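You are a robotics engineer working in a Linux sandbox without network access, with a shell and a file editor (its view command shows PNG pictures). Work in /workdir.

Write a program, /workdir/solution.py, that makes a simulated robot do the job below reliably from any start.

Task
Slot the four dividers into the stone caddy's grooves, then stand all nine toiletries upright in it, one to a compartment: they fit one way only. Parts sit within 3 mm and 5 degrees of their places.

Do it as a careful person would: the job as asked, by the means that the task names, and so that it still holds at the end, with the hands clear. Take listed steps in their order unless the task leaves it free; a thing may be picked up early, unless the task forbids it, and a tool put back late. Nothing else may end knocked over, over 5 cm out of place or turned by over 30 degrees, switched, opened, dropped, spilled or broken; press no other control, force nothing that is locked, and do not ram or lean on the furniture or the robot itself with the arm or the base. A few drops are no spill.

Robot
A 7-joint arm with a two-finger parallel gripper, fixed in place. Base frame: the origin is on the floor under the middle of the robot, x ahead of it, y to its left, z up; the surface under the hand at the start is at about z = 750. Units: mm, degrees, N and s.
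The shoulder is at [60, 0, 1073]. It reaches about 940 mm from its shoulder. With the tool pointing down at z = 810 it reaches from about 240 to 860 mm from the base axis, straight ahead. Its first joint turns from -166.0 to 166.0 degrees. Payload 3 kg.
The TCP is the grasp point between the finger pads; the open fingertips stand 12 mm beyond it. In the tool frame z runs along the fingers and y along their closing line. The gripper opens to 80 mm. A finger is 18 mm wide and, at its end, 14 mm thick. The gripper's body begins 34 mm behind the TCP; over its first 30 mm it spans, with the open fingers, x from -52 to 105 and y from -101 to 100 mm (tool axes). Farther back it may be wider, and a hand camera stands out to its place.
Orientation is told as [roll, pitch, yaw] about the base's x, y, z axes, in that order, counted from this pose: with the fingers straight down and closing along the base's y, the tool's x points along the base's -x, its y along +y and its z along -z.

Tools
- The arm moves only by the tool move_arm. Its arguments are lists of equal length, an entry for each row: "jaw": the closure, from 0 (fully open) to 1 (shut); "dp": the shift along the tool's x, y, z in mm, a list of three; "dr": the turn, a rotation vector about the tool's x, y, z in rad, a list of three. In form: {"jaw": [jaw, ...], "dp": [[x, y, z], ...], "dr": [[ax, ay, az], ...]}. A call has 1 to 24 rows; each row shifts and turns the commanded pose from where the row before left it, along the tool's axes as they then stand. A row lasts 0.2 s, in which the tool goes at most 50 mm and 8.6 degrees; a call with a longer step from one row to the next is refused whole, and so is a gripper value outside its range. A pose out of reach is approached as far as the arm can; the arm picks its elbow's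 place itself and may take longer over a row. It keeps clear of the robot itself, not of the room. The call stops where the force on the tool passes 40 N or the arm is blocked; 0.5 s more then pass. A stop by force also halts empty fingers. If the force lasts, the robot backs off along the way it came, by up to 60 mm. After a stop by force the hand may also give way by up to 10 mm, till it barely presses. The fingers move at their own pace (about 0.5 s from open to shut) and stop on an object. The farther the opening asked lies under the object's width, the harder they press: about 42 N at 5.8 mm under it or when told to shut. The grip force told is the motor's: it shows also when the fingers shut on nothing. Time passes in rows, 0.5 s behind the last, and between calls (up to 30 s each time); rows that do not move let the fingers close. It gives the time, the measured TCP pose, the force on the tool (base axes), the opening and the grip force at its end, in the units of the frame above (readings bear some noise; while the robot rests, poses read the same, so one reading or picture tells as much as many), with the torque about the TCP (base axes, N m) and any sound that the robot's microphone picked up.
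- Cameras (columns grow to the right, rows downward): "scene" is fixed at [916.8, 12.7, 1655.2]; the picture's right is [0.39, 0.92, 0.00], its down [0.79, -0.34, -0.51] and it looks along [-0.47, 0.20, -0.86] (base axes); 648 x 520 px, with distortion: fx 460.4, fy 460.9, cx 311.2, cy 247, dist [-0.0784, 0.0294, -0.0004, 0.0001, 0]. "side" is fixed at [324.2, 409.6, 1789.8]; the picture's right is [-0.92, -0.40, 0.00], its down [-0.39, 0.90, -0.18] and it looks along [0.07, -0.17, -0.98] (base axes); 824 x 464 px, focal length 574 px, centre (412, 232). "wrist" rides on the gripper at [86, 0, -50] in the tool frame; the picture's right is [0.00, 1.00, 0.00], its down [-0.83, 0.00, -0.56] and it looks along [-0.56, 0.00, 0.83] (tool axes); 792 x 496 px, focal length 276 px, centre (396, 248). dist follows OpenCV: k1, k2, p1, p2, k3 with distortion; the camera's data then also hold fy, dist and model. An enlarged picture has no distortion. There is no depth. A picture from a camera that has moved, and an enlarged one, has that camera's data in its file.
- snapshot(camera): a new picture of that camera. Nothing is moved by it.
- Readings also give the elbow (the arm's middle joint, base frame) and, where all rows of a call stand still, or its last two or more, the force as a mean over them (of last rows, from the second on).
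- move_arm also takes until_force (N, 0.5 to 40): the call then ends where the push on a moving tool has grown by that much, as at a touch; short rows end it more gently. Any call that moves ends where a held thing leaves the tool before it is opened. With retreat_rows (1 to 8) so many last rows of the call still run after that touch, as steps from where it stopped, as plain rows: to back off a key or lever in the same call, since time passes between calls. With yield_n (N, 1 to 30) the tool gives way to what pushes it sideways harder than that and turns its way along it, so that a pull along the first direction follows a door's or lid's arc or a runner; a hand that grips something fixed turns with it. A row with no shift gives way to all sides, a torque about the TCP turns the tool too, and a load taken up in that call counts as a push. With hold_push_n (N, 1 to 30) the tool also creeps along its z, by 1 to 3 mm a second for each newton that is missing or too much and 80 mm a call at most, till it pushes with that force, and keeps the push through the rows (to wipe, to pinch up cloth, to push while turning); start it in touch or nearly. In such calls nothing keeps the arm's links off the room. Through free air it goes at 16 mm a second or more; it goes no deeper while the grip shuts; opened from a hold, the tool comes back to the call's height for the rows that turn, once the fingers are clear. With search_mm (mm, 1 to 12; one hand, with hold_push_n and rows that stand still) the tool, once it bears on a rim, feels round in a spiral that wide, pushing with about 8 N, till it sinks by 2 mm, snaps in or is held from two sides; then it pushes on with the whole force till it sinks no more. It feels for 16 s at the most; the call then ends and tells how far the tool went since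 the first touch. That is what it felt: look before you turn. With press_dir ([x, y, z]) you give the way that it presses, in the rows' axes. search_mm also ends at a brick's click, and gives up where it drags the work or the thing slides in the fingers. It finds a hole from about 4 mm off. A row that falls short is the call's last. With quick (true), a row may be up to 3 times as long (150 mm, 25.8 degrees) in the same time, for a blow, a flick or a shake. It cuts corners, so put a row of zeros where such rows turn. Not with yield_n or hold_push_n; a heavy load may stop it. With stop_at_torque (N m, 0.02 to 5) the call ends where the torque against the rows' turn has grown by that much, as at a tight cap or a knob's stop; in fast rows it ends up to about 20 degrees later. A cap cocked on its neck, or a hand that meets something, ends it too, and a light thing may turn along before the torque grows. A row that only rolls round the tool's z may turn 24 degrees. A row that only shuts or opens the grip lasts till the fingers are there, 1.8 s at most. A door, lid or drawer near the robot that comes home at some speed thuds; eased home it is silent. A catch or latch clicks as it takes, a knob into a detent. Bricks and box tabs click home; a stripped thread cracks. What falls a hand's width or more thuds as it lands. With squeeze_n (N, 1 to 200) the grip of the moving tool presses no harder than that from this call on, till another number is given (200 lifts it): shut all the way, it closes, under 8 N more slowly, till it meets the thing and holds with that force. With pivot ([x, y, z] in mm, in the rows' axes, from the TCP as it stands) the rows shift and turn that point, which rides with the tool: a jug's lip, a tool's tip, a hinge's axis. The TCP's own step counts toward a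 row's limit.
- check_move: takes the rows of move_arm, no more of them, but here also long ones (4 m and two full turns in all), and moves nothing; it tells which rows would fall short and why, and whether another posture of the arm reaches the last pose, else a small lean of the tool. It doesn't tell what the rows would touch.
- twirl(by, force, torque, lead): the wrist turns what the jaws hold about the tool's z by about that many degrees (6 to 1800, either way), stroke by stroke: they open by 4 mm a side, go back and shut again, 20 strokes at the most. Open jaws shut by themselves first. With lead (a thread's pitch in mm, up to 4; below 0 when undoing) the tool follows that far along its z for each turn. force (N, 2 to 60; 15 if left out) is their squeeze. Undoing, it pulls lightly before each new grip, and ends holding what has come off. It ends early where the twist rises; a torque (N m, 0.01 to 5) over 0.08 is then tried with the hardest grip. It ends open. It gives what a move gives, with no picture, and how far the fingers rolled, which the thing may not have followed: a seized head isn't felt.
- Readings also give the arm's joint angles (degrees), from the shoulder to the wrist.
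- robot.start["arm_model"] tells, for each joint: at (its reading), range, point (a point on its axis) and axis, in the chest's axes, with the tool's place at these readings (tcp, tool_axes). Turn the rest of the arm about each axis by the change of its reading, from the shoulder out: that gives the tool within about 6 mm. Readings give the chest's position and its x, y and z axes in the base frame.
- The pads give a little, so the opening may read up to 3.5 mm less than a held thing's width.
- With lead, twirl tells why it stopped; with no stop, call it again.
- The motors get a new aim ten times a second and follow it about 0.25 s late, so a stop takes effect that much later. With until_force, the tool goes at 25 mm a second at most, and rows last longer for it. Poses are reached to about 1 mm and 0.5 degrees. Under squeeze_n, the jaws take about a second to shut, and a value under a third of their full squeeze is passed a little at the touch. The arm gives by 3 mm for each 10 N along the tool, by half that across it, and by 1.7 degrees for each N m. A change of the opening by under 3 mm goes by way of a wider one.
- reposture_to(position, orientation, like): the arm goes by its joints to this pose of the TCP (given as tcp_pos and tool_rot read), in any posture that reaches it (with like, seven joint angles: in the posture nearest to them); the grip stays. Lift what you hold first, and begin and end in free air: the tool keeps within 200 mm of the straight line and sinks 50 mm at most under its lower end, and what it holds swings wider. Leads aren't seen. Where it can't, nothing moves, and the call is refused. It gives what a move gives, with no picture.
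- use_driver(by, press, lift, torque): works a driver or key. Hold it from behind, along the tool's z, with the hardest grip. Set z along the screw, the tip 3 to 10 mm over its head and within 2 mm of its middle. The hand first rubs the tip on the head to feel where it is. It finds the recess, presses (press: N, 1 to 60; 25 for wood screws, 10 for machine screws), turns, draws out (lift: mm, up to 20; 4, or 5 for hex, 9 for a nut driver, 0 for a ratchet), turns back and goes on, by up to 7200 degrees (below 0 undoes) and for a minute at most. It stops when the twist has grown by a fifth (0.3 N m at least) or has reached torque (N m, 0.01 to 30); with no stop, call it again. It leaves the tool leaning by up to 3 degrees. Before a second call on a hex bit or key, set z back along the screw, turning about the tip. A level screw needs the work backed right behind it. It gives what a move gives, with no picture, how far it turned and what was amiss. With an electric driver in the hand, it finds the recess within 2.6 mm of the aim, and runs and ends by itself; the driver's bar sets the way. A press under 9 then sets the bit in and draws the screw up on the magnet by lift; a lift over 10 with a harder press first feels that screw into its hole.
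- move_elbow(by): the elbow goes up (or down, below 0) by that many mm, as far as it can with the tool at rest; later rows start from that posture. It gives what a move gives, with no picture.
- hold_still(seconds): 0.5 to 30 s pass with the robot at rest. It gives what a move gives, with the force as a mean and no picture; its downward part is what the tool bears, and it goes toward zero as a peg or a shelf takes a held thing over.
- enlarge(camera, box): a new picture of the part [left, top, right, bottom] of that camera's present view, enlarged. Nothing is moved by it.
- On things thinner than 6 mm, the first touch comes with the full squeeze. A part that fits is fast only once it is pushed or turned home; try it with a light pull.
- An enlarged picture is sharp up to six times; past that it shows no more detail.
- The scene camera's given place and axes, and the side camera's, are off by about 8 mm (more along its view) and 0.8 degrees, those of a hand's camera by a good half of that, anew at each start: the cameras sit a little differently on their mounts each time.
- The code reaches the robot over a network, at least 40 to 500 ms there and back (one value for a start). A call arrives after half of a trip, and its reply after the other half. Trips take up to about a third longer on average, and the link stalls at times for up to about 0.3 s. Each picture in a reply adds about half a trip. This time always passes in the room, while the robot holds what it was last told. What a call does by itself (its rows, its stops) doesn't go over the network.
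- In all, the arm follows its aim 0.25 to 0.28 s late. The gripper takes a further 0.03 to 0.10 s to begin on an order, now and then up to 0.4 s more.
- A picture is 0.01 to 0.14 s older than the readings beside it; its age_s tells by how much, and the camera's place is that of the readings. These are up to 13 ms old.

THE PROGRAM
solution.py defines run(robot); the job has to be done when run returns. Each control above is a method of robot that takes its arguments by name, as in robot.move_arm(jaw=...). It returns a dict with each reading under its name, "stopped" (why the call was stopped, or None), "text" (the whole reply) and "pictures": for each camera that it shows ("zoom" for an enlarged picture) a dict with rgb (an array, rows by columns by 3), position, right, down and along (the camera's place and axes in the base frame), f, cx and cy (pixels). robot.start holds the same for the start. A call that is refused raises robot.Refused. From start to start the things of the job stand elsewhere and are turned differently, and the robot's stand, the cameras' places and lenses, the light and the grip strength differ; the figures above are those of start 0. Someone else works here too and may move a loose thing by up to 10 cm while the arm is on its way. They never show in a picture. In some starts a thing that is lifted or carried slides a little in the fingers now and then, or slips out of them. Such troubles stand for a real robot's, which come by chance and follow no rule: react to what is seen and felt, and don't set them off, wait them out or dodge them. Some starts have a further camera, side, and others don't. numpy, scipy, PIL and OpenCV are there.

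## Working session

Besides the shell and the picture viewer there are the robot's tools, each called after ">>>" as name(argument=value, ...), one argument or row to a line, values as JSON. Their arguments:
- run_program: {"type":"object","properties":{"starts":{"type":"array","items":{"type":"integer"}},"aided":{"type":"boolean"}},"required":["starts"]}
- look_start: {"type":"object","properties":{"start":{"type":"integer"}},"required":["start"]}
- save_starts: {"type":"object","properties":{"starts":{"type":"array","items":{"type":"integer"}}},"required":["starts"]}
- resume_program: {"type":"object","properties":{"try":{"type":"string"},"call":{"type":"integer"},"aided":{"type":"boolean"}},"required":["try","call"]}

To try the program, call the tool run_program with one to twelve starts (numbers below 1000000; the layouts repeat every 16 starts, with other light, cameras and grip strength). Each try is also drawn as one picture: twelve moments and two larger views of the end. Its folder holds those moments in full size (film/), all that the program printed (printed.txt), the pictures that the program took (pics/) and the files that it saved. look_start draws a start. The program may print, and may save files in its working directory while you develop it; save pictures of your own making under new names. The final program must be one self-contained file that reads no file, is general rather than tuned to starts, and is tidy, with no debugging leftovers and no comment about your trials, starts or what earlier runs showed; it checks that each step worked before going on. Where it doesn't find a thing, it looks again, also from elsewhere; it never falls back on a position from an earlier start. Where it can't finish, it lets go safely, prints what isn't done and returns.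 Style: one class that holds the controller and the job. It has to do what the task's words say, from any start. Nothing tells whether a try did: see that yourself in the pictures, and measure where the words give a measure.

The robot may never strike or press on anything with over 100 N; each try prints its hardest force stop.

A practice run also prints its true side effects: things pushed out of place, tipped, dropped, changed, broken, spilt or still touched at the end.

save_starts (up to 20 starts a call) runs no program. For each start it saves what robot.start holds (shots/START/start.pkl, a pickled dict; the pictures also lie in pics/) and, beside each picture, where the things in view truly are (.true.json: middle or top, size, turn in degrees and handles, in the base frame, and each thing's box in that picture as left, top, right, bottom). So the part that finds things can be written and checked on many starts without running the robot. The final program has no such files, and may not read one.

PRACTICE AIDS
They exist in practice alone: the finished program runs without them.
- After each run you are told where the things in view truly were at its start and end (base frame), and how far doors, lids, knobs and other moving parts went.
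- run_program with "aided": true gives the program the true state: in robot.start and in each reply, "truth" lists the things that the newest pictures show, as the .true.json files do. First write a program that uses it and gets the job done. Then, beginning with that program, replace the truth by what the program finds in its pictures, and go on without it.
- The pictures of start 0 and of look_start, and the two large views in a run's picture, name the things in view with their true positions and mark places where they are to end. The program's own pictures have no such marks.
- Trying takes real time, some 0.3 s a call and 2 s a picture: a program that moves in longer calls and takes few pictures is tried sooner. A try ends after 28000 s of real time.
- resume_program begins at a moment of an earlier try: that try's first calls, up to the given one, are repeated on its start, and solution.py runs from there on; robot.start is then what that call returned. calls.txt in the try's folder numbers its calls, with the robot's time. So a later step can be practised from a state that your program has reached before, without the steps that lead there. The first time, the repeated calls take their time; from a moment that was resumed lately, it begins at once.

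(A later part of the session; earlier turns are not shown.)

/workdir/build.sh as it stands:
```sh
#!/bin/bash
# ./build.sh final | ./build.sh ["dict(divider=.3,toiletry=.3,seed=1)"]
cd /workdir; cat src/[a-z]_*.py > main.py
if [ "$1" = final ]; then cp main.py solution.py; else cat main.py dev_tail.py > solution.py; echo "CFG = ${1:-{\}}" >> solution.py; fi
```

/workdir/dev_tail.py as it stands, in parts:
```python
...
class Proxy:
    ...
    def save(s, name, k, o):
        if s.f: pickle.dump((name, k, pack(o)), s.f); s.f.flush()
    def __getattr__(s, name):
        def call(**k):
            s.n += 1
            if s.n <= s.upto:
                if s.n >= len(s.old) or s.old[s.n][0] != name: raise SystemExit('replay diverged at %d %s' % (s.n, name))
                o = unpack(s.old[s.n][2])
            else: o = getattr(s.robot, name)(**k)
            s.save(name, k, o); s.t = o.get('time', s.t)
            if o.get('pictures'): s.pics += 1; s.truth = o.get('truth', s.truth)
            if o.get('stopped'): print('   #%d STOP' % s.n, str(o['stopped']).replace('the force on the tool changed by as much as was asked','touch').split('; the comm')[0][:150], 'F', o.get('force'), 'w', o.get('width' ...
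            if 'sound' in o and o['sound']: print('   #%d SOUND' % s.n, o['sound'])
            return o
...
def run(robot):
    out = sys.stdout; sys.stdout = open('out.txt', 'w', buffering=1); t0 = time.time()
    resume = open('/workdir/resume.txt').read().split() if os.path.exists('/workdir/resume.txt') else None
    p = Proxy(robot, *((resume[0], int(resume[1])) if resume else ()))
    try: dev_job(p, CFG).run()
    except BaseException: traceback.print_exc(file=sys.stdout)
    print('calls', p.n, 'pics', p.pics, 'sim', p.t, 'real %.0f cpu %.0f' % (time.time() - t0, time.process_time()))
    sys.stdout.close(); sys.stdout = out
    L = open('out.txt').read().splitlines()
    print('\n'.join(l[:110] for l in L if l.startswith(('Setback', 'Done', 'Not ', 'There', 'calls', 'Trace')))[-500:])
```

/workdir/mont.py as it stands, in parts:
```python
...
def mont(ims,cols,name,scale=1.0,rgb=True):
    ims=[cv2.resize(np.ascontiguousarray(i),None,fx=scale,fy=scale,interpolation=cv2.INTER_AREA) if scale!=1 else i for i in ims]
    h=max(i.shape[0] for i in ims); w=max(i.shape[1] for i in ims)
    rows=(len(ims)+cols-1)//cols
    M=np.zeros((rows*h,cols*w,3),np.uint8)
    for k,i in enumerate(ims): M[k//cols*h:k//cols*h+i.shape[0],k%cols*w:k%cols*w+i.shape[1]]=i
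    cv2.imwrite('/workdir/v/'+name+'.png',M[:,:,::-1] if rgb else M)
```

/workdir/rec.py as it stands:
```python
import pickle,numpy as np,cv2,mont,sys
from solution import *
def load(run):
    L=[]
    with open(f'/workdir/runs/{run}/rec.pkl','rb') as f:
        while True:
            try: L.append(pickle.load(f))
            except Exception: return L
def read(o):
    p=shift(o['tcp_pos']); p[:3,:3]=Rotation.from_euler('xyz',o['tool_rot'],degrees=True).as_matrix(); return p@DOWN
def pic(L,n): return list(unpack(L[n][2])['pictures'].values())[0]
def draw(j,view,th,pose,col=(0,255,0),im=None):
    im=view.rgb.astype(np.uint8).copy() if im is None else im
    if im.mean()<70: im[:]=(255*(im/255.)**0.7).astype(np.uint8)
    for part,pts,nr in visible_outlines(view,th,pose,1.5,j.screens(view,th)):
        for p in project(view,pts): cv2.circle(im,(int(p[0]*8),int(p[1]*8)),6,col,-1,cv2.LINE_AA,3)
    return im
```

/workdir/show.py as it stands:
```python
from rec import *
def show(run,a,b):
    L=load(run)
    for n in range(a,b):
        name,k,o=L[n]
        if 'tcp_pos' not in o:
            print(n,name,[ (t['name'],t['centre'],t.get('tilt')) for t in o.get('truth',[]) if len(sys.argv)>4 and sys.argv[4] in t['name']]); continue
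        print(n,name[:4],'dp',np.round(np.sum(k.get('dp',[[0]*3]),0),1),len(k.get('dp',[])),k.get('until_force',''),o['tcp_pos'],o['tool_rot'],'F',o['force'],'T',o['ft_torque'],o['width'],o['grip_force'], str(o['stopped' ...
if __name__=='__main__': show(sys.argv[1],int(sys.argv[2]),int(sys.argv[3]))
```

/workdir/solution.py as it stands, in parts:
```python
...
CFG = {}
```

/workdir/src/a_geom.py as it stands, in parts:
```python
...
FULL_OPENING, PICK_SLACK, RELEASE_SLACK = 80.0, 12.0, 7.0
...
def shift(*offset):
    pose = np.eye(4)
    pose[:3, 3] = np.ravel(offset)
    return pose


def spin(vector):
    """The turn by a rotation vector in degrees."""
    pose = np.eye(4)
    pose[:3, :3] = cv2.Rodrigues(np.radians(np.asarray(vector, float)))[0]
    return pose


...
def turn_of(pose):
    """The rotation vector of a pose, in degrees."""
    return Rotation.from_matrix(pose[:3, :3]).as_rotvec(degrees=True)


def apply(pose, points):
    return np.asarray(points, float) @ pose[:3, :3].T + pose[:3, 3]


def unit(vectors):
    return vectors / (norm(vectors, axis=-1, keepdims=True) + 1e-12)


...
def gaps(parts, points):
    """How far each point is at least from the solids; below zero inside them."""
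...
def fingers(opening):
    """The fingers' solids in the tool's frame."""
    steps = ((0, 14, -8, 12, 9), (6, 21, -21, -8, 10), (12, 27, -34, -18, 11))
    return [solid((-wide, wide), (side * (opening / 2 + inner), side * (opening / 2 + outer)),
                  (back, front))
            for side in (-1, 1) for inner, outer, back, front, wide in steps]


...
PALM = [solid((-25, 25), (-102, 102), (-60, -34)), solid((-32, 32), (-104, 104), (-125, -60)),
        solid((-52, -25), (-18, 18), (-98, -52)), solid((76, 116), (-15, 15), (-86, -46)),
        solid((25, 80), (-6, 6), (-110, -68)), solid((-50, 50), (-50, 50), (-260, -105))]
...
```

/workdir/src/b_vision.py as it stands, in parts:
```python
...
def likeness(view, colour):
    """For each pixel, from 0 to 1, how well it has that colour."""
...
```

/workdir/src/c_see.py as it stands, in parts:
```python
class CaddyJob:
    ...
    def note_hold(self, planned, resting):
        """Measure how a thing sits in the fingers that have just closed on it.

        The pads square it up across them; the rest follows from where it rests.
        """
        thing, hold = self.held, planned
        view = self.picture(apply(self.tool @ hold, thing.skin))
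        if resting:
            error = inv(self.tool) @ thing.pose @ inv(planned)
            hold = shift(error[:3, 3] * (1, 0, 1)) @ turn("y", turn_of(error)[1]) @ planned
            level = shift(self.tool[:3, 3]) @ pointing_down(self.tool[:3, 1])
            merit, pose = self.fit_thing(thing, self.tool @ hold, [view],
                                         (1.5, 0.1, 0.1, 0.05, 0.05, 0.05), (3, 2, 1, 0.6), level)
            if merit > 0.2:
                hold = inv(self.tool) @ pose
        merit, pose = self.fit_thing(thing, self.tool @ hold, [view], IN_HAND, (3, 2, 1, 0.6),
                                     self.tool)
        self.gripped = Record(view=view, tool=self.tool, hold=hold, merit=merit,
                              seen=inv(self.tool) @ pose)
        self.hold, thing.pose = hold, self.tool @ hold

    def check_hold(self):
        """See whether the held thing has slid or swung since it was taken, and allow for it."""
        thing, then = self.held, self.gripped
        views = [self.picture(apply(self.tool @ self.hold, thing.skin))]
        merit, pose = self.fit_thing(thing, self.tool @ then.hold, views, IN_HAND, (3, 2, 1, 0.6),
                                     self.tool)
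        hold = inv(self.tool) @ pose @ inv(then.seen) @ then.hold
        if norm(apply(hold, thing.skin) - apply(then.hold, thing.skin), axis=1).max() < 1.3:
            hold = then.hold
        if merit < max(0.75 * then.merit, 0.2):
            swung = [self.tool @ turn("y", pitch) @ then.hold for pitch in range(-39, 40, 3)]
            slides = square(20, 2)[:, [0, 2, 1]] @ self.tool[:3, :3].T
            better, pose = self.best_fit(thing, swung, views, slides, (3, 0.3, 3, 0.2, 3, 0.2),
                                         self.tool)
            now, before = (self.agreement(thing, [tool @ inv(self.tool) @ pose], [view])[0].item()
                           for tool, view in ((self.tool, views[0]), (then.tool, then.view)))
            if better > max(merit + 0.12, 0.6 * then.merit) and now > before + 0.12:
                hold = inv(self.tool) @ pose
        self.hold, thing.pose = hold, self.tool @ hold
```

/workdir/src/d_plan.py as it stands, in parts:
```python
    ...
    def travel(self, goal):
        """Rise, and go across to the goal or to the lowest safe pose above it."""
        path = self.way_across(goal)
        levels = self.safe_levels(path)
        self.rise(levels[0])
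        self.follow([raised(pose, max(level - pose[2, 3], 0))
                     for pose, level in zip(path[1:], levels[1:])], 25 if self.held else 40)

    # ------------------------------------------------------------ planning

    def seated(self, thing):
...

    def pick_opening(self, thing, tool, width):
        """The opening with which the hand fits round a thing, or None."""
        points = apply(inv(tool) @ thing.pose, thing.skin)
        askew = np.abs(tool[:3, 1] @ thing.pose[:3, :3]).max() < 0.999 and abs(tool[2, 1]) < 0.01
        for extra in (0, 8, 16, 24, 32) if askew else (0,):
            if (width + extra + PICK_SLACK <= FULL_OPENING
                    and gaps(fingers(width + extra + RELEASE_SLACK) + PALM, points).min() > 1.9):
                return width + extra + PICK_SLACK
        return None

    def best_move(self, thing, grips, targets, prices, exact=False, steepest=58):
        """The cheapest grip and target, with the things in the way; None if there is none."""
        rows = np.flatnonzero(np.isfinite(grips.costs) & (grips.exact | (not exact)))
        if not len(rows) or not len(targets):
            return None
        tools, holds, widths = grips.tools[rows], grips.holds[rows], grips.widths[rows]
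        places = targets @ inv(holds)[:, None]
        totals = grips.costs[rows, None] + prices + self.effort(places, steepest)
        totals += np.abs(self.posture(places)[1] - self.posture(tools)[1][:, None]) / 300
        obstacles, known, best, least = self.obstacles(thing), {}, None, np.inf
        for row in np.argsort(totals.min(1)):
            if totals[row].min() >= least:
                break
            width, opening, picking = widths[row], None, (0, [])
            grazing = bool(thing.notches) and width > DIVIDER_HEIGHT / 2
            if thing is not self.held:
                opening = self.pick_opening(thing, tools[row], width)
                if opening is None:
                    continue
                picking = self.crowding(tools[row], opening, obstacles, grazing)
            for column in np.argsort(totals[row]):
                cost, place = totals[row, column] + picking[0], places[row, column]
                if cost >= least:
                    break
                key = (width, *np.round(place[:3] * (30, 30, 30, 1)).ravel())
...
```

```bash
cd /workdir; cat > t_a.py <<'E'
from rec import *
run=sys.argv[1]; L=load(run); aim=read(L[0][2]); big=0
for n,(name,k,o) in enumerate(L):
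    if name!='move_arm': continue
    for dp,dr in zip(k['dp'],k['dr']): aim=aim@shift(dp)@spin(np.degrees(dr))
    t=read(o); e=t[:3,3]-aim[:3,3]; r=turn_of(t@inv(aim))
    if (norm(e)>3.5 and not o['stopped']) : 
        big+=1
        if big<60: print(n,len(k['dp']),e,r,np.array(o['joint angles']),str(o['stopped'])[:20], o['text'][:10])
    if o['stopped'] or norm(e)>12: aim=t
print(big)
E
python t_a.py 012_start7
```

```text
102 4 [-1.2 -1.6  3.6] [ 0.1 -0.1  0.2] [ 68.1  24.8  -1.1 123.  -15.   29.5  80. ] None time: 217.
151 4 [ 0.1 -0.   4.3] [0.  0.  0.1] [  29.9   44.9    1.    94.3   -1.1   40.8 -103.8] None time: 310.
152 2 [-0.1  0.1  4.3] [0.  0.  0.2] [  29.8   44.9    1.1   94.3   -1.1   40.9 -103.8] None time: 312.
192 4 [-0.6  0.   3.9] [0.3 0.2 0.1] [ 40.7  44.7 -15.2  96.9  16.9  40.7 -28.4] None time: 385.
193 2 [-0.6  0.   4.1] [0.2 0.3 0.1] [ 40.8  44.7 -15.2  96.9  16.8  40.8 -28.3] None time: 387.
234 2 [-1.1 -0.7  3.3] [0.  0.1 0.2] [  26.7   45.2    7.2   91.9   -9.1   53.3 -187. ] None time: 464.
276 4 [-1.6 -0.6  3.1] [-0.  -0.3  0.5] [ 44.   44.  -13.  100.   35.7  20.9 -41.3] None time: 544.
277 2 [-1.9 -0.4  3.1] [-0.1 -0.1  0.5] [ 44.1  44.  -13.1 100.   35.5  21.1 -41.1] None time: 546.
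281 14 [-4.3 -1.6 -0.9] [-0.2  0.1  0.1] [ 80.8  25.7 -21.8 112.2  13.8  34.7  -1.8] None time: 556.
283 2 [-4.3 -1.5 -0.9] [-0.2  0.1  0.2] [ 80.9  25.7 -21.8 112.2  13.8  34.7  -1.8] None time: 558.
284 4 [-3.8 -1.9  0.1] [-0.2  0.1  0.2] [ 80.8  25.7 -21.8 112.1  13.8  34.9  -1.8] None time: 560.
285 6 [-3.3 -2.2  1.2] [-0.2  0.1  0.2] [ 76.8  34.7 -16.9 111.6  17.7  26.2  -4.6] None time: 564.
286 2 [-3.5 -2.2  0.6] [-0.2  0.1  0.1] [ 75.8  37.3 -15.6 110.9  18.5  24.3  -5.1] None time: 566.
287 4 [-3.5 -3.2  0.6] [-0.2  0.1  0.2] [ 75.6  37.4 -15.4 111.1  18.6  24.   -5.3] None time: 568.
288 4 [-2.8 -2.8  0.2] [-0.2  0.1  0.2] [ 75.4  37.9 -15.3 110.5  18.6  24.   -5.3] None time: 569.
289 4 [-3.  -3.1  0.3] [-0.2  0.1  0.2] [ 76.5  38.3 -16.4 110.2  20.3  24.2  -6.5] None time: 571.
290 4 [-3.7 -2.5  1. ] [-0.2  0.1  0.2] [ 76.5  38.5 -16.4 110.   20.3  24.2  -6.4] None time: 573.
291 2 [-3.7 -2.5  0.9] [-0.2  0.1  0.2] [ 76.5  38.5 -16.4 110.   20.3  24.2  -6.4] None time: 574.
293 8 [-3.  -1.8  1. ] [-0.2  0.1  0.2] [ 77.5  35.1 -17.7 110.7  18.6  27.   -5.2] None time: 577.
322 12 [-4.2 -2.6 -1.1] [-0.   0.3  0.2] [ 68.9  35.7 -23.4  93.8  16.9  54.2  -7.8] None time: 633.
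324 2 [-4.1 -2.7 -1.1] [-0.   0.3  0.2] [ 68.9  35.7 -23.4  93.8  16.9  54.2  -7.8] None time: 635.
325 4 [-3.  -2.5 -1.1] [-0.   0.3  0.4] [ 68.8  35.8 -23.4  93.5  16.9  54.3  -7.8] None time: 637.
328 4 [-2.9 -1.8 -1. ] [-0.   0.3  0.4] [ 66.2  43.8 -19.8  93.6  19.3  46.2  -9.2] None time: 644.
329 4 [-2.9 -2.5  0.3] [-0.   0.3  0.4] [ 66.2  43.9 -19.8  93.3  19.3  46.3  -9.2] None time: 646.
331 4 [-3.1 -1.8  0.4] [-0.   0.3  0.4] [ 66.   44.4 -19.6  92.9  19.3  46.3  -9.2] None time: 649.
332 2 [-3.1 -1.8  0.1] [0.1 0.2 0.4] [ 66.   44.4 -19.6  92.9  19.3  46.2  -9.2] None time: 651.
335 18 [-3.7  0.1 -0.4] [-0.1  0.2  0.5] [ 55.5  49.3 -38.9  81.   33.   61.6  54.8] None time: 658.
337 3 [-3.4 -0.7 -0.9] [-0.1  0.2  0.5] [ 54.8  51.  -37.8  81.2  33.7  59.6  54.4] None time: 661.
441 4 [-2.9 -2.  -1. ] [0.  0.1 0.2] [ 56.2  43.3 -25.7  89.8  22.   52.   67.6] None time: 863.
443 4 [-2.7 -2.3 -1.4] [0.  0.1 0.2] [ 56.   43.7 -25.6  89.6  22.1  51.9  67.6] None time: 866.
444 4 [-3.2 -1.4 -1.2] [0.  0.1 0.2] [ 56.   43.9 -25.5  89.5  22.1  51.8  67.7] None time: 868.
445 4 [-3.5 -1.3 -1.1] [0.  0.1 0.2] [ 56.   44.  -25.4  89.5  22.2  51.7  67.6] None time: 870.
449 4 [-2.6 -2.1 -1.3] [0.  0.1 0.2] [ 55.7  44.8 -25.1  89.4  22.4  50.9  67.5] None time: 877.
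454 4 [-2.5 -1.5 -2.1] [0.  0.1 0.2] [ 55.3  46.3 -24.4  89.3  22.9  49.5  67.2] None time: 885.
456 4 [-2.7 -2.2 -1.1] [0.  0.1 0.2] [ 55.2  46.4 -24.3  89.3  23.   49.4  67.2] None time: 889.
458 2 [-2.8 -1.9 -2. ] [-0.   0.2  0.2] [ 55.1  46.7 -24.3  89.1  23.   49.4  67.2] None time: 892.
459 11 [-4.  -1.6 -0.8] [-0.   0.2  0.2] [ 57.6  39.6 -27.8  89.   20.6  56.7  68.5] None time: 895.
460 2 [-4.  -1.6 -0.9] [-0.   0.2  0.2] [ 57.6  39.6 -27.8  89.   20.6  56.7  68.5] None time: 897.
491 4 [-2.9 -1.7 -1.1] [0.1 0.  0.3] [ 37.5  39.7 -13.7  95.2  11.9  47.5 -11.8] None time: 953.
506 4 [-3.1 -1.7  0.1] [-0.2 -0.1  0.5] [ 41.   17.5   5.1 119.8  -2.5  42.9 -92.3] None time: 981.
510 4 [-2.9 -2.6 -0.3] [-0.2 -0.1  0.5] [ 40.9  26.3   4.9 120.1  -4.3  33.9 -91.2] None time: 989.
515 7 [-3.3 -2.4 -0.6] [-0.2 -0.1  0.5] [ 40.5  24.6   5.3 119.9  -4.1  35.8 -91.3] None time: 997.
519 4 [-2.6 -1.9 -1.4] [-0.1  0.1  0.2] [ 39.9  24.9  -6.3 114.    3.6  41.8 -58.9] None time: 1003
529 4 [-2.9 -2.7  0.1] [-0.1  0.1  0.2] [ 39.7  26.9  -6.  113.5   3.8  40.2 -58.9] None time: 1021
543 13 [-4.2 -3.2 -3.9] [0.1 0.1 0.4] [ 59.   16.7   8.2 122.   -3.3  41.6 -55.7] None time: 1046
545 2 [-4.1 -3.3 -3.9] [0.1 0.1 0.4] [ 59.   16.7   8.2 122.   -3.3  41.6 -55.7] None time: 1049
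546 4 [-4.  -3.6 -2.7] [0.  0.1 0.7] [ 59.   16.6   8.2 122.   -3.3  41.7 -55.7] None time: 1050
547 4 [-4.4 -4.5 -1.1] [0.  0.1 0.7] [ 59.1  21.3   8.  122.6  -4.6  36.4 -54.8] None time: 1053
548 2 [-5.  -4.3 -1.1] [0.  0.1 0.7] [ 59.2  24.4   7.8 122.5  -5.5  33.4 -54.1] None time: 1055
549 4 [-5.  -4.3  0. ] [0.  0.1 0.7] [ 59.2  24.5   7.8 122.5  -5.6  33.3 -54.1] None time: 1057
550 4 [-4.8 -4.  -0.9] [0.  0.1 0.7] [ 59.2  25.1   7.7 122.   -5.6  33.2 -54.2] None time: 1058
551 4 [-4.  -4.4 -0.9] [0.  0.1 0.7] [ 59.1  25.4   7.7 121.7  -5.7  33.3 -54.3] None time: 1060
552 4 [-3.6 -3.6 -0.6] [0.  0.1 0.7] [ 59.1  25.7   7.7 121.4  -5.7  33.3 -54.3] None time: 1062
553 2 [-3.  -3.9  0.8] [0.  0.3 0.5] [ 59.   25.6   7.7 121.3  -5.6  33.5 -54.2] None time: 1064
555 8 [-3.7 -4.  -0.5] [0.1 0.2 0.5] [ 58.4  22.2   8.5 121.6  -5.   36.5 -54.6] None time: 1067
565 4 [-2.7 -1.5 -1.8] [-0.4  0.2  0.6] [ 35.2  26.4  -6.9 110.3   4.8  43.7 -65.2] None time: 1089
573 4 [-2.5 -2.2 -2.1] [-0.4  0.2  0.6] [ 35.   26.7  -6.7 110.    4.7  43.7 -65.1] None time: 1103
581 4 [-2.5 -1.8 -1.9] [-0.4  0.2  0.6] [ 35.   26.8  -6.5 109.6   4.6  43.8 -64.9] None time: 1117
620 4 [-2.6 -1.9 -1.5] [-0.4  0.2  0.6] [ 35.   26.5  -6.7 110.1   4.7  43.7 -65.1] None time: 1185
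807
```

```bash
cd /workdir; cat > t_a.py <<'E'
from rec import *
run=sys.argv[1]; L=load(run); aim=read(L[0][2]); R=[]
for n,(name,k,o) in enumerate(L):
    if name!='move_arm': continue
    a0=aim
    for dp,dr in zip(k['dp'],k['dr']): aim=aim@shift(dp)@spin(np.degrees(dr))
    t=read(o); e=t[:3,3]-aim[:3,3]; r=turn_of(t@inv(aim))
    R.append(np.r_[n,e,r,len(k['dp'])])
    if o['stopped']:
        print(n,'stop',o['stopped'][:60],k.keys())
    if o['stopped'] and 'until_force' in k:
        way=unit((aim-a0)[:3,3]); aim=shift(way*(way@(t-a0)[:3,3]))@a0
    elif o['stopped'] or norm(e)>12: aim=t; print(n,'resync')
R=np.array(R); np.set_printoptions(precision=2)
for a in range(0,len(R),60): B=R[a:a+60]; print(int(B[0,0]),'pos',B[:,1:4].mean(0),B[:,1:4].std(0),'rot',B[:,4:7].mean(0),B[:,4:7].std(0))
E
python t_a.py 012_start7; python t_a.py 012_start10 | head -30
```

```text
1625 resync
1 pos [-0.07 -0.3   0.49] [0.53 0.57 0.76] rot [0.04 0.04 0.07] [0.09 0.11 0.16]
83 pos [-0.28 -0.79  1.24] [0.52 0.74 0.93] rot [0.06 0.   0.2 ] [0.07 0.07 0.07]
153 pos [-0.65 -0.03  0.41] [0.67 0.44 0.79] rot [0.08 0.14 0.19] [0.08 0.14 0.11]
221 pos [-1.16 -0.68 -0.09] [1.09 0.69 1.15] rot [0.06 0.06 0.37] [0.17 0.1  0.15]
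287 pos [-2.05 -1.36 -0.24] [0.92 0.73 0.7 ] rot [-0.1   0.22  0.4 ] [0.05 0.06 0.11]
353 pos [-1.24 -0.94 -0.97] [0.68 0.46 0.69] rot [-0.03  0.11  0.22] [0.1  0.09 0.14]
425 pos [-1.88 -1.47 -1.27] [0.85 0.58 0.41] rot [0.04 0.12 0.23] [0.07 0.09 0.09]
491 pos [-2.61 -2.21 -0.74] [0.84 0.93 0.88] rot [-0.06  0.07  0.38] [0.12 0.1  0.18]
559 pos [-2.08 -1.13 -0.89] [0.36 0.41 0.98] rot [-0.37  0.24  0.62] [0.04 0.05 0.01]
620 pos [-2.91 -2.51 -0.63] [1.34 1.16 1.1 ] rot [-0.24  0.18  0.42] [0.15 0.08 0.22]
691 pos [-2.71 -1.3  -1.05] [0.74 0.86 1.16] rot [-0.09  0.14  0.44] [0.09 0.09 0.05]
754 pos [-3.09 -1.86 -0.95] [0.86 1.02 1.19] rot [-0.06  0.12  0.43] [0.14 0.08 0.05]
825 pos [-2.48 -0.84 -1.62] [0.62 0.74 1.09] rot [-0.07  0.26  0.42] [0.12 0.11 0.01]
888 pos [-3.1  -1.49 -1.9 ] [1.25 1.29 0.85] rot [-0.01  0.26  0.42] [0.08 0.13 0.04]
960 pos [-3.09 -0.36 -3.  ] [0.5  0.37 1.1 ] rot [-0.05  0.2   0.32] [0.16 0.1  0.  ]
1022 pos [-3.42 -1.23 -2.83] [1.17 1.31 1.19] rot [-0.07  0.22  0.33] [0.13 0.07 0.11]
1094 pos [-3.43  0.16 -3.34] [0.56 0.59 1.17] rot [-0.15  0.16  0.42] [0.09 0.05 0.03]
1156 pos [-4.25 -0.39 -2.54] [1.35 1.27 1.24] rot [-0.06  0.21  0.38] [0.16 0.11 0.11]
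1231 pos [-4.93  0.23 -3.62] [0.75 0.89 1.13] rot [0.05 0.17 0.2 ] [0.11 0.07 0.07]
1295 pos [-4.9   0.01 -3.72] [0.87 1.08 1.29] rot [-0.01  0.33  0.31] [0.14 0.16 0.09]
1363 pos [-4.08  0.97 -4.26] [0.4  0.37 1.1 ] rot [-0.18  0.29  0.33] [0.13 0.17 0.02]
1425 pos [-4.78  0.58 -4.04] [0.88 0.65 1.  ] rot [-0.04  0.29  0.25] [0.11 0.18 0.12]
1500 pos [-5.85  1.11 -6.22] [0.4  0.39 1.36] rot [0.13 0.22 0.24] [0.04 0.04 0.04]
1563 pos [-5.31  0.48 -5.24] [1.47 0.89 2.83] rot [0.09 0.23 0.17] [0.12 0.14 0.11]
1636 pos [-0.8 -0.7  2.9] [0.7  0.73 0.89] rot [ 0.16 -0.08  0.27] [0.11 0.14 0.11]
1702 pos [-1.21 -0.73  2.34] [0.57 0.53 0.52] rot [ 0.27 -0.09  0.13] [0.06 0.07 0.12]
193 stop stopped in row 1: the force on the tool passed its limit at  dict_keys(['jaw', 'dp', 'dr'])
193 resync
1873 stop stopped in row 2: the force on the tool changed by as much a dict_keys(['jaw', 'dp', 'dr', 'until_force'])
1985 stop stopped in row 3: the force on the tool changed by as much a dict_keys(['jaw', 'dp', 'dr', 'until_force'])
2030 stop stopped in row 2: the force on the tool changed by as much a dict_keys(['jaw', 'dp', 'dr', 'until_force'])
2046 resync
2081 stop stopped in row 2: the force on the tool changed by as much a dict_keys(['jaw', 'dp', 'dr', 'until_force'])
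2556 resync
3488 resync
3561 stop stopped in row 2: the force on the tool changed by as much a dict_keys(['jaw', 'dp', 'dr', 'until_force'])
3577 stop stopped in row 2: the force on the tool changed by as much a dict_keys(['jaw', 'dp', 'dr', 'until_force'])
3667 stop stopped in row 3: the force on the tool changed by as much a dict_keys(['jaw', 'dp', 'dr', 'until_force'])
3683 stop stopped in row 2: the force on the tool changed by as much a dict_keys(['jaw', 'dp', 'dr', 'until_force'])
3721 stop stopped in row 2: the force on the tool changed by as much a dict_keys(['jaw', 'dp', 'dr', 'until_force'])
3795 resync
4481 resync
4933 stop stopped in row 2: the force on the tool changed by as much a dict_keys(['jaw', 'dp', 'dr', 'until_force'])
4948 stop stopped in row 2: the force on the tool changed by as much a dict_keys(['jaw', 'dp', 'dr', 'until_force'])
4963 stop stopped in row 2: the force on the tool changed by as much a dict_keys(['jaw', 'dp', 'dr', 'until_force'])
4978 stop stopped in row 2: the force on the tool changed by as much a dict_keys(['jaw', 'dp', 'dr', 'until_force'])
4993 stop stopped in row 2: the force on the tool changed by as much a dict_keys(['jaw', 'dp', 'dr', 'until_force'])
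5008 stop stopped in row 2: the force on the tool changed by as much a dict_keys(['jaw', 'dp', 'dr', 'until_force'])
5023 stop stopped in row 2: the force on the tool changed by as much a dict_keys(['jaw', 'dp', 'dr', 'until_force'])
5038 stop stopped in row 2: the force on the tool changed by as much a dict_keys(['jaw', 'dp', 'dr', 'until_force'])
5053 stop stopped in row 2: the force on the tool changed by as much a dict_keys(['jaw', 'dp', 'dr', 'until_force'])
5063 resync
1 pos [ 0.83  0.   -1.15] [1.22 0.99 0.92] rot [0.06 0.01 0.03] [0.07 0.11 0.08]
82 pos [ 0.9   0.21 -1.39] [0.81 0.61 1.06] rot [ 0.02 -0.08 -0.01] [0.06 0.11 0.11]
148 pos [ 0.4   0.34 -1.04] [0.91 0.67 1.41] rot [0.07 0.02 0.03] [0.12 0.09 0.06]
216 pos [-0.78  0.11  0.19] [0.77 0.76 0.72] rot [-0.08 -0.05  0.08] [0.07 0.09 0.09]Exception ignored on flushing sys.stdout:
BrokenPipeError: [Errno 32] Broken pipe
```

```bash
cd /workdir; python show.py 012_start10 186 197; grep -n "^#1[5-9][0-9] \|#193" runs/012_start10/out.txt | cut -c1-250; tail -5 runs/012_start10/printed.txt; tail -5 runs/012_start7/printed.txt
```

```text
186 move dp [-0.4 -0.2 -0.1] 4  [580.0, 371.7, 914.0] [0.0, 10.1, -44.9] F [0.4, 0.9, 0.1] T [0.02, 0.02, 0.0] 16.2 0.1 None
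187 move dp [-19.1  -0.  108.3] 8 6 [579.5, 372.4, 804.3] [0.0, 10.1, -44.9] F [0.3, -0.7, -0.7] T [-0.07, -0.02, 0.02] 16.2 0.1 None
188 move dp [-3.1 -0.  17.7] 2 6 [581.4, 374.0, 788.4] [0.0, 10.1, -44.9] F [0.1, 0.0, -0.7] T [0.0, 0.01, 0.02] 16.2 0.1 None
189 move dp [-0.3  0.   1.8] 4  [580.6, 372.6, 786.1] [0.0, 10.1, -44.9] F [-1.6, -1.0, 0.3] T [0.01, -0.01, -0.01] 16.2 0.0 None
190 move dp [ 0.2 -0.5  0.8] 4  [579.3, 372.4, 785.3] [0.0, 10.1, -44.9] F [0.5, 0.4, -0.2] T [0.0, -0.01, -0.02] 16.2 0.1 None
191 move dp [-0.1 -0.1  0.9] 4  [579.3, 372.4, 785.3] [0.0, 10.1, -44.9] F [-0.8, -0.1, 0.6] T [-0.02, 0.0, -0.01] 16.2 0.0 None
192 move dp [-0.2 -0.1  1.4] 4  [579.2, 372.2, 783.8] [0.0, 10.1, -44.9] F [0.7, -0.4, 0.2] T [-0.01, 0.02, 0.0] 16.2 0.1 None
193 move dp [0 0 0] 2  [579.5, 372.0, 784.8] [0.0, 10.1, -44.9] F [-0.5, 0.0, 1.1] T [-0.02, -0.01, -0.04] 3.6 37.8 stopped in row 1: 
194 move dp [0 0 0] 2  [579.5, 372.0, 784.8] [0.0, 10.1, -44.9] F [-0.3, -0.3, -0.3] T [-0.01, -0.03, -0.02] 3.6 37.8 None
195 enlarge []
196 move dp [ 11.3   0.  -63.5] 10  [578.8, 372.4, 851.0] [0.0, 10.1, -44.9] F [-0.2, -0.8, 0.3] T [0.0, 0.01, -0.02] 3.6 38.4 None
41:#157 p27 t307   lower True steps 26 off [ 0.1 -0.2 -0. ] F [-2.4 -0.4  5.3] maxlat 6.9 maxT 0.09 HOPS [((8.0), [2.4, 3.1, 1.8], [-0.06, 0.06, -0.04]), ((9.2), [-6.0, -3.3, 3.6], [0.06, 0.0, 0.01])]
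42:#161 p28 t314   refit short divider 0.84 [39.2 -0.1 10. ] tilt 0.0 yaw 90.1 ERR [-0.4  0.3 -1.2] ttilt 180
43:#161 p28 t314 MOVE talc tin to [-376.  -12.   -9.] up 1.0 cost 9.2 tilt 0/0 w 26/70 tcp [  0.  -0. 102.] cpu 1
44:#163 p29 t319   refit talc tin 0.84 [-173.1  -46.3   -0. ] tilt 0.0 yaw 143.5 ERR [-0.4 -0.3 -1.2] ttilt 0
46:#182 p32 t356 survey shor=0.49 cold=0.84 lip =0.60 soap=0.74 cott=0.93 nail=0.82 scen=0.63 rose=0.60 talc=0.17 hair=0.76 F:talc=0.68
47:#182 p32 t356 MOVE short divider to [-25.  -0.  10.] up 1.0 cost 17.3 tilt 10/10 w 4/16 tcp [-14.  -0.  26.] cpu 0
48:#184 p33 t363   refit short divider 0.58 [ -99.9 -122.     0. ] tilt 0.0 yaw 0.0 ERR [-0.1 -0.6 -1.2] ttilt 180
49:   #193 STOP stopped in row 1: the force on the tool passed its limit at 40 N (the readings are from after the stop) F [-0.5, 0.0, 1.1] w 3.6
50:#195 p34 t384   grip 0.40 d [0.3 0.1 0.9] [ 0.  -0.1 -0. ] seen [ 0.   0.  -0.1] [ 0. -0. -0.] w 3.6 F [ 0.2 -0.3  0.2]  0.1 ERR [ 0.1  0.3 -1.2] ttilt 180
51:#198 p35 t391   hold 0.77 local [-0.3  0.   0.8] [ 0.   0.3 -0. ]  90.1 ERR [ 0.3  0.5 -0.5] ttilt 180
277:#1931 p257 t3817   refit talc tin 0.16 [-171.9  -42.     0. ] tilt 0.0 yaw 144.0 ERR [-0.4 -0.2 -1.2] ttilt 0
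278:#1937 p260 t3831 survey rose=0.58 hair=0.73 F:talc=0.70
280:#1937 p260 t3831 MOVE talc tin to [  7. -13.  10.] up 1.0 cost 0.1 tilt 0/0 w 26/70 tcp [ -0.   0. 102.] cpu 0
281:#1939 p261 t3836   refit talc tin 0.76 [-171.3  -42.    -0. ] tilt 0.0 yaw 173.5 ERR [ 0.  -0.6 -1.2] ttilt 0
Setback: the hand met something on its way down to the talc tin.
Setback: the hand met something on its way down to the talc tin.
Setback: the arm didn't get there (None).
Not in the caddy: rose water bottle, talc tin
calls 5063 pics 783 sim 10148.3 real 8945 cpu 307
Setback: the rose water bottle doesn't go into its place.
Setback: the rose water bottle doesn't go into its place.
Setback: the arm didn't get there (None).
Done: four dividers and nine toiletries are in the caddy.
calls 1754 pics 206 sim 3372.6 real 2843 cpu 82
```

```bash
cd /workdir; python - <<'E'
import re
p='src/d_plan.py'; s=open(p).read()
a=s.index('    def pick_opening'); b=s.index('    def best_move')
s=s[:a]+'''    def pick_opening(self, thing, tool, hold, width):
        """The opening with which the hand fits round a thing, as it is and as held; or None."""
        def fits(pose, span):
            return gaps(fingers(span + RELEASE_SLACK) + PALM, apply(pose, thing.skin)).min() > 1.9

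        if fits(hold, width):
            for span in np.arange(width, FULL_OPENING - PICK_SLACK + 0.1, 8)[:5]:
                if fits(inv(tool) @ thing.pose, span):
                    return span + PICK_SLACK
        return None

'''+s[b:]
s=s.replace("self.pick_opening(thing, tools[row], width)","self.pick_opening(thing, tools[row], holds[row], width)")
s=s.replace('''                     for pose, level in zip(path[1:], levels[1:])], 25 if self.held else 40)
''','''                     for pose, level in zip(path[1:], levels[1:])], 25 if self.held else 40)
        drift = inv(self.aim) @ self.tool       # relative steps let the true command wander off
        self.aim = self.aim @ shift(drift[:3, 3] / 2) @ spin(turn_of(drift) / 2)
''')
open(p,'w').write(s)
p='dev_tail.py'; s=open(p).read()
s=s.replace("            s.save(name, k, o); s.t = o.get('time', s.t)\n","            s.save(name, k, o); s.t = o.get('time', s.t)\n            if s.robot and s.t > CFG.get('limit', 2400): raise SystemExit('dev time limit')\n")
s=s.replace("('Setback', 'Done', 'Not ', 'There', 'calls', 'Trace')","('Setback', 'Done', 'Not ', 'There', 'calls', 'Trace', 'SystemExit', '   INJ')")
open(p,'w').write(s)
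E
cat > t_a.py <<'E'
from rec import *
import glob
ims=[]
for f in ('runs/012_start7/close_114.pkl',):
    d,th,a,truth=pickle.load(open(f,'rb'))
    for v in a[0]:
        v.rgb=cv2.imdecode(v.rgb,-1).astype(np.float32)/64; v.maps={}
        ims+= [v.rgb.astype(np.uint8), cv2.cvtColor((255*likeness(v,'red')).astype(np.uint8),cv2.COLOR_GRAY2RGB), cv2.cvtColor((255*likeness(v,'white')).astype(np.uint8),cv2.COLOR_GRAY2RGB)]
        print(v.stone)
mont.mont(ims,3,'a',0.55)
E
python t_a.py
```

```text
[153.1 151.8 117.3]
[153.1 151.8 117.3]
[153.1 151.8 117.3]
[153.1 151.8 117.3]
```

View /workdir/v/a.png

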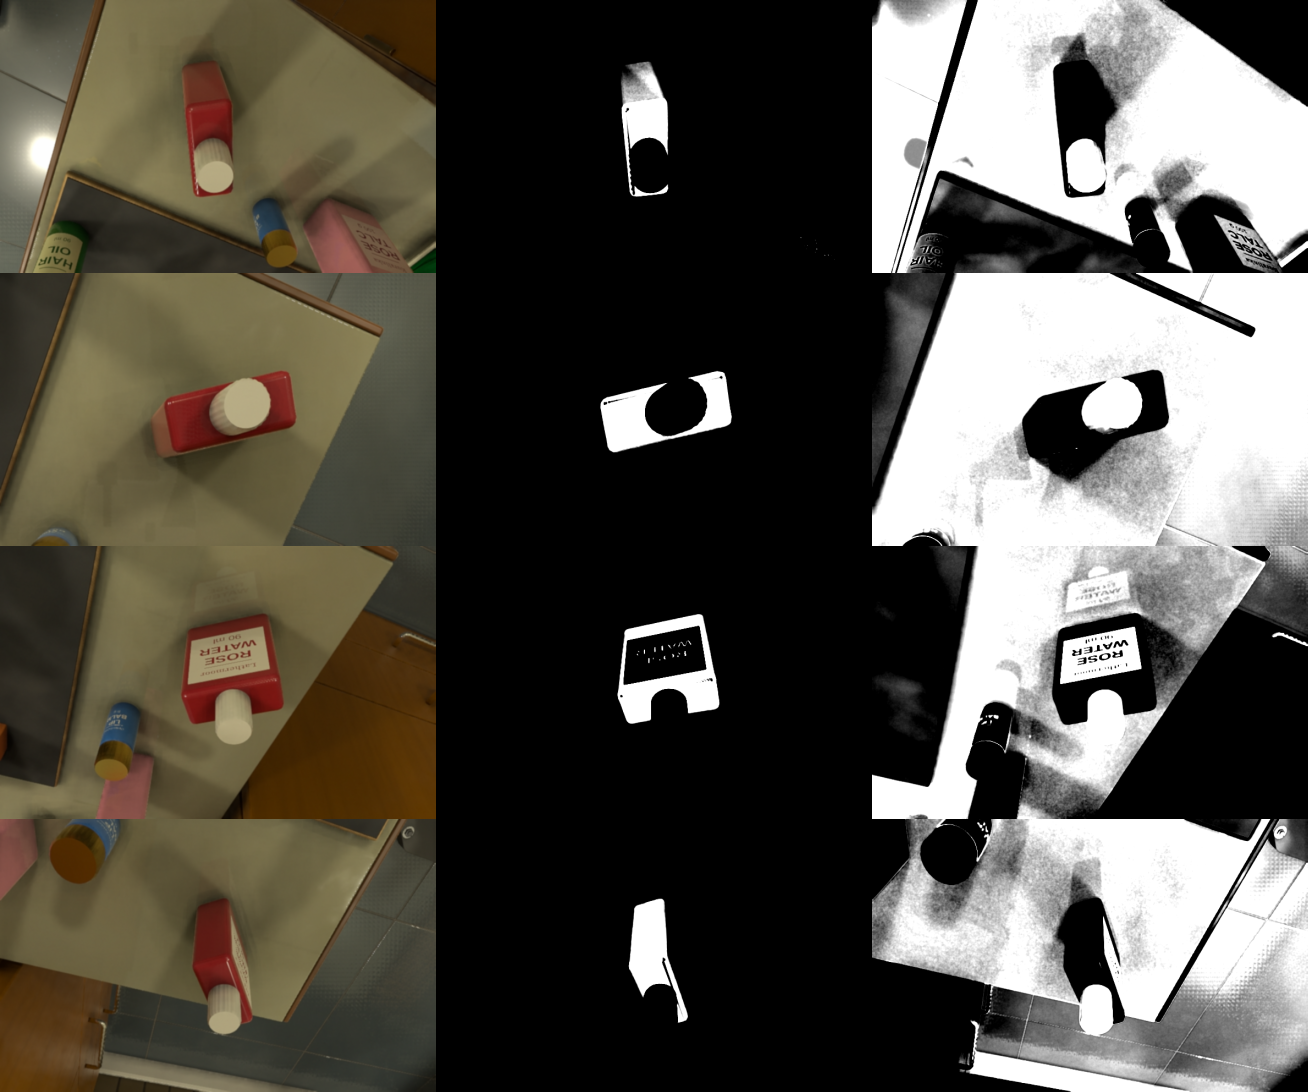

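```bash
cd /workdir; python - <<'E'
p='src/c_see.py'; s=open(p).read()
s=s.replace("""                              seen=inv(self.tool) @ pose)
""","""                              seen=inv(self.tool) @ pose if merit > 0.25 else hold)
""")
s=s.replace("""        if norm(apply(hold, thing.skin) - apply(then.hold, thing.skin), axis=1).max() < 1.3:
            hold = then.hold
""","""        slide = norm(apply(hold, thing.skin) - apply(then.hold, thing.skin), axis=1).max()
        if merit < 0.25 or slide < 1.3:
            hold = then.hold
""")
open(p,'w').write(s)
E
./build.sh; python -c "import solution"; python t_plan.py 7 10
(nohup sh -c 'for i in $(seq 1 400); do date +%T; ps -eo pcpu,pmem,etime,cmd --sort=-pcpu | head -5 | cut -c1-120; sleep 20; done' > /tmp/ps.log 2>&1 &)
```

```text
7 0 moves 15 5s worst 1.0 long  c14 t10/10 s533/591; cold  c15 t20/20 s708/570; cotto->[266 -91]L c82 t20/20 s696/626; cotto->[231 -21] c23 t45/45 s688/660
7 1 moves 14 5s worst 0.8 long  c14 t10/10 s533/591; cold  c15 t20/20 s708/570; cotto->[247 -45] c23 t45/45 s690/653
10 0 moves 16 4s worst 0.8 talc ->[-376  -12] c9 t0/0 s620/670; soap  c13 t20/20 s672/684; cotto c12 t30/30 s707/632; nail ->[-226 -142] c36 t45/45 s718/506; rose ->[-243 -111] c26 t38/38 s712/532
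```

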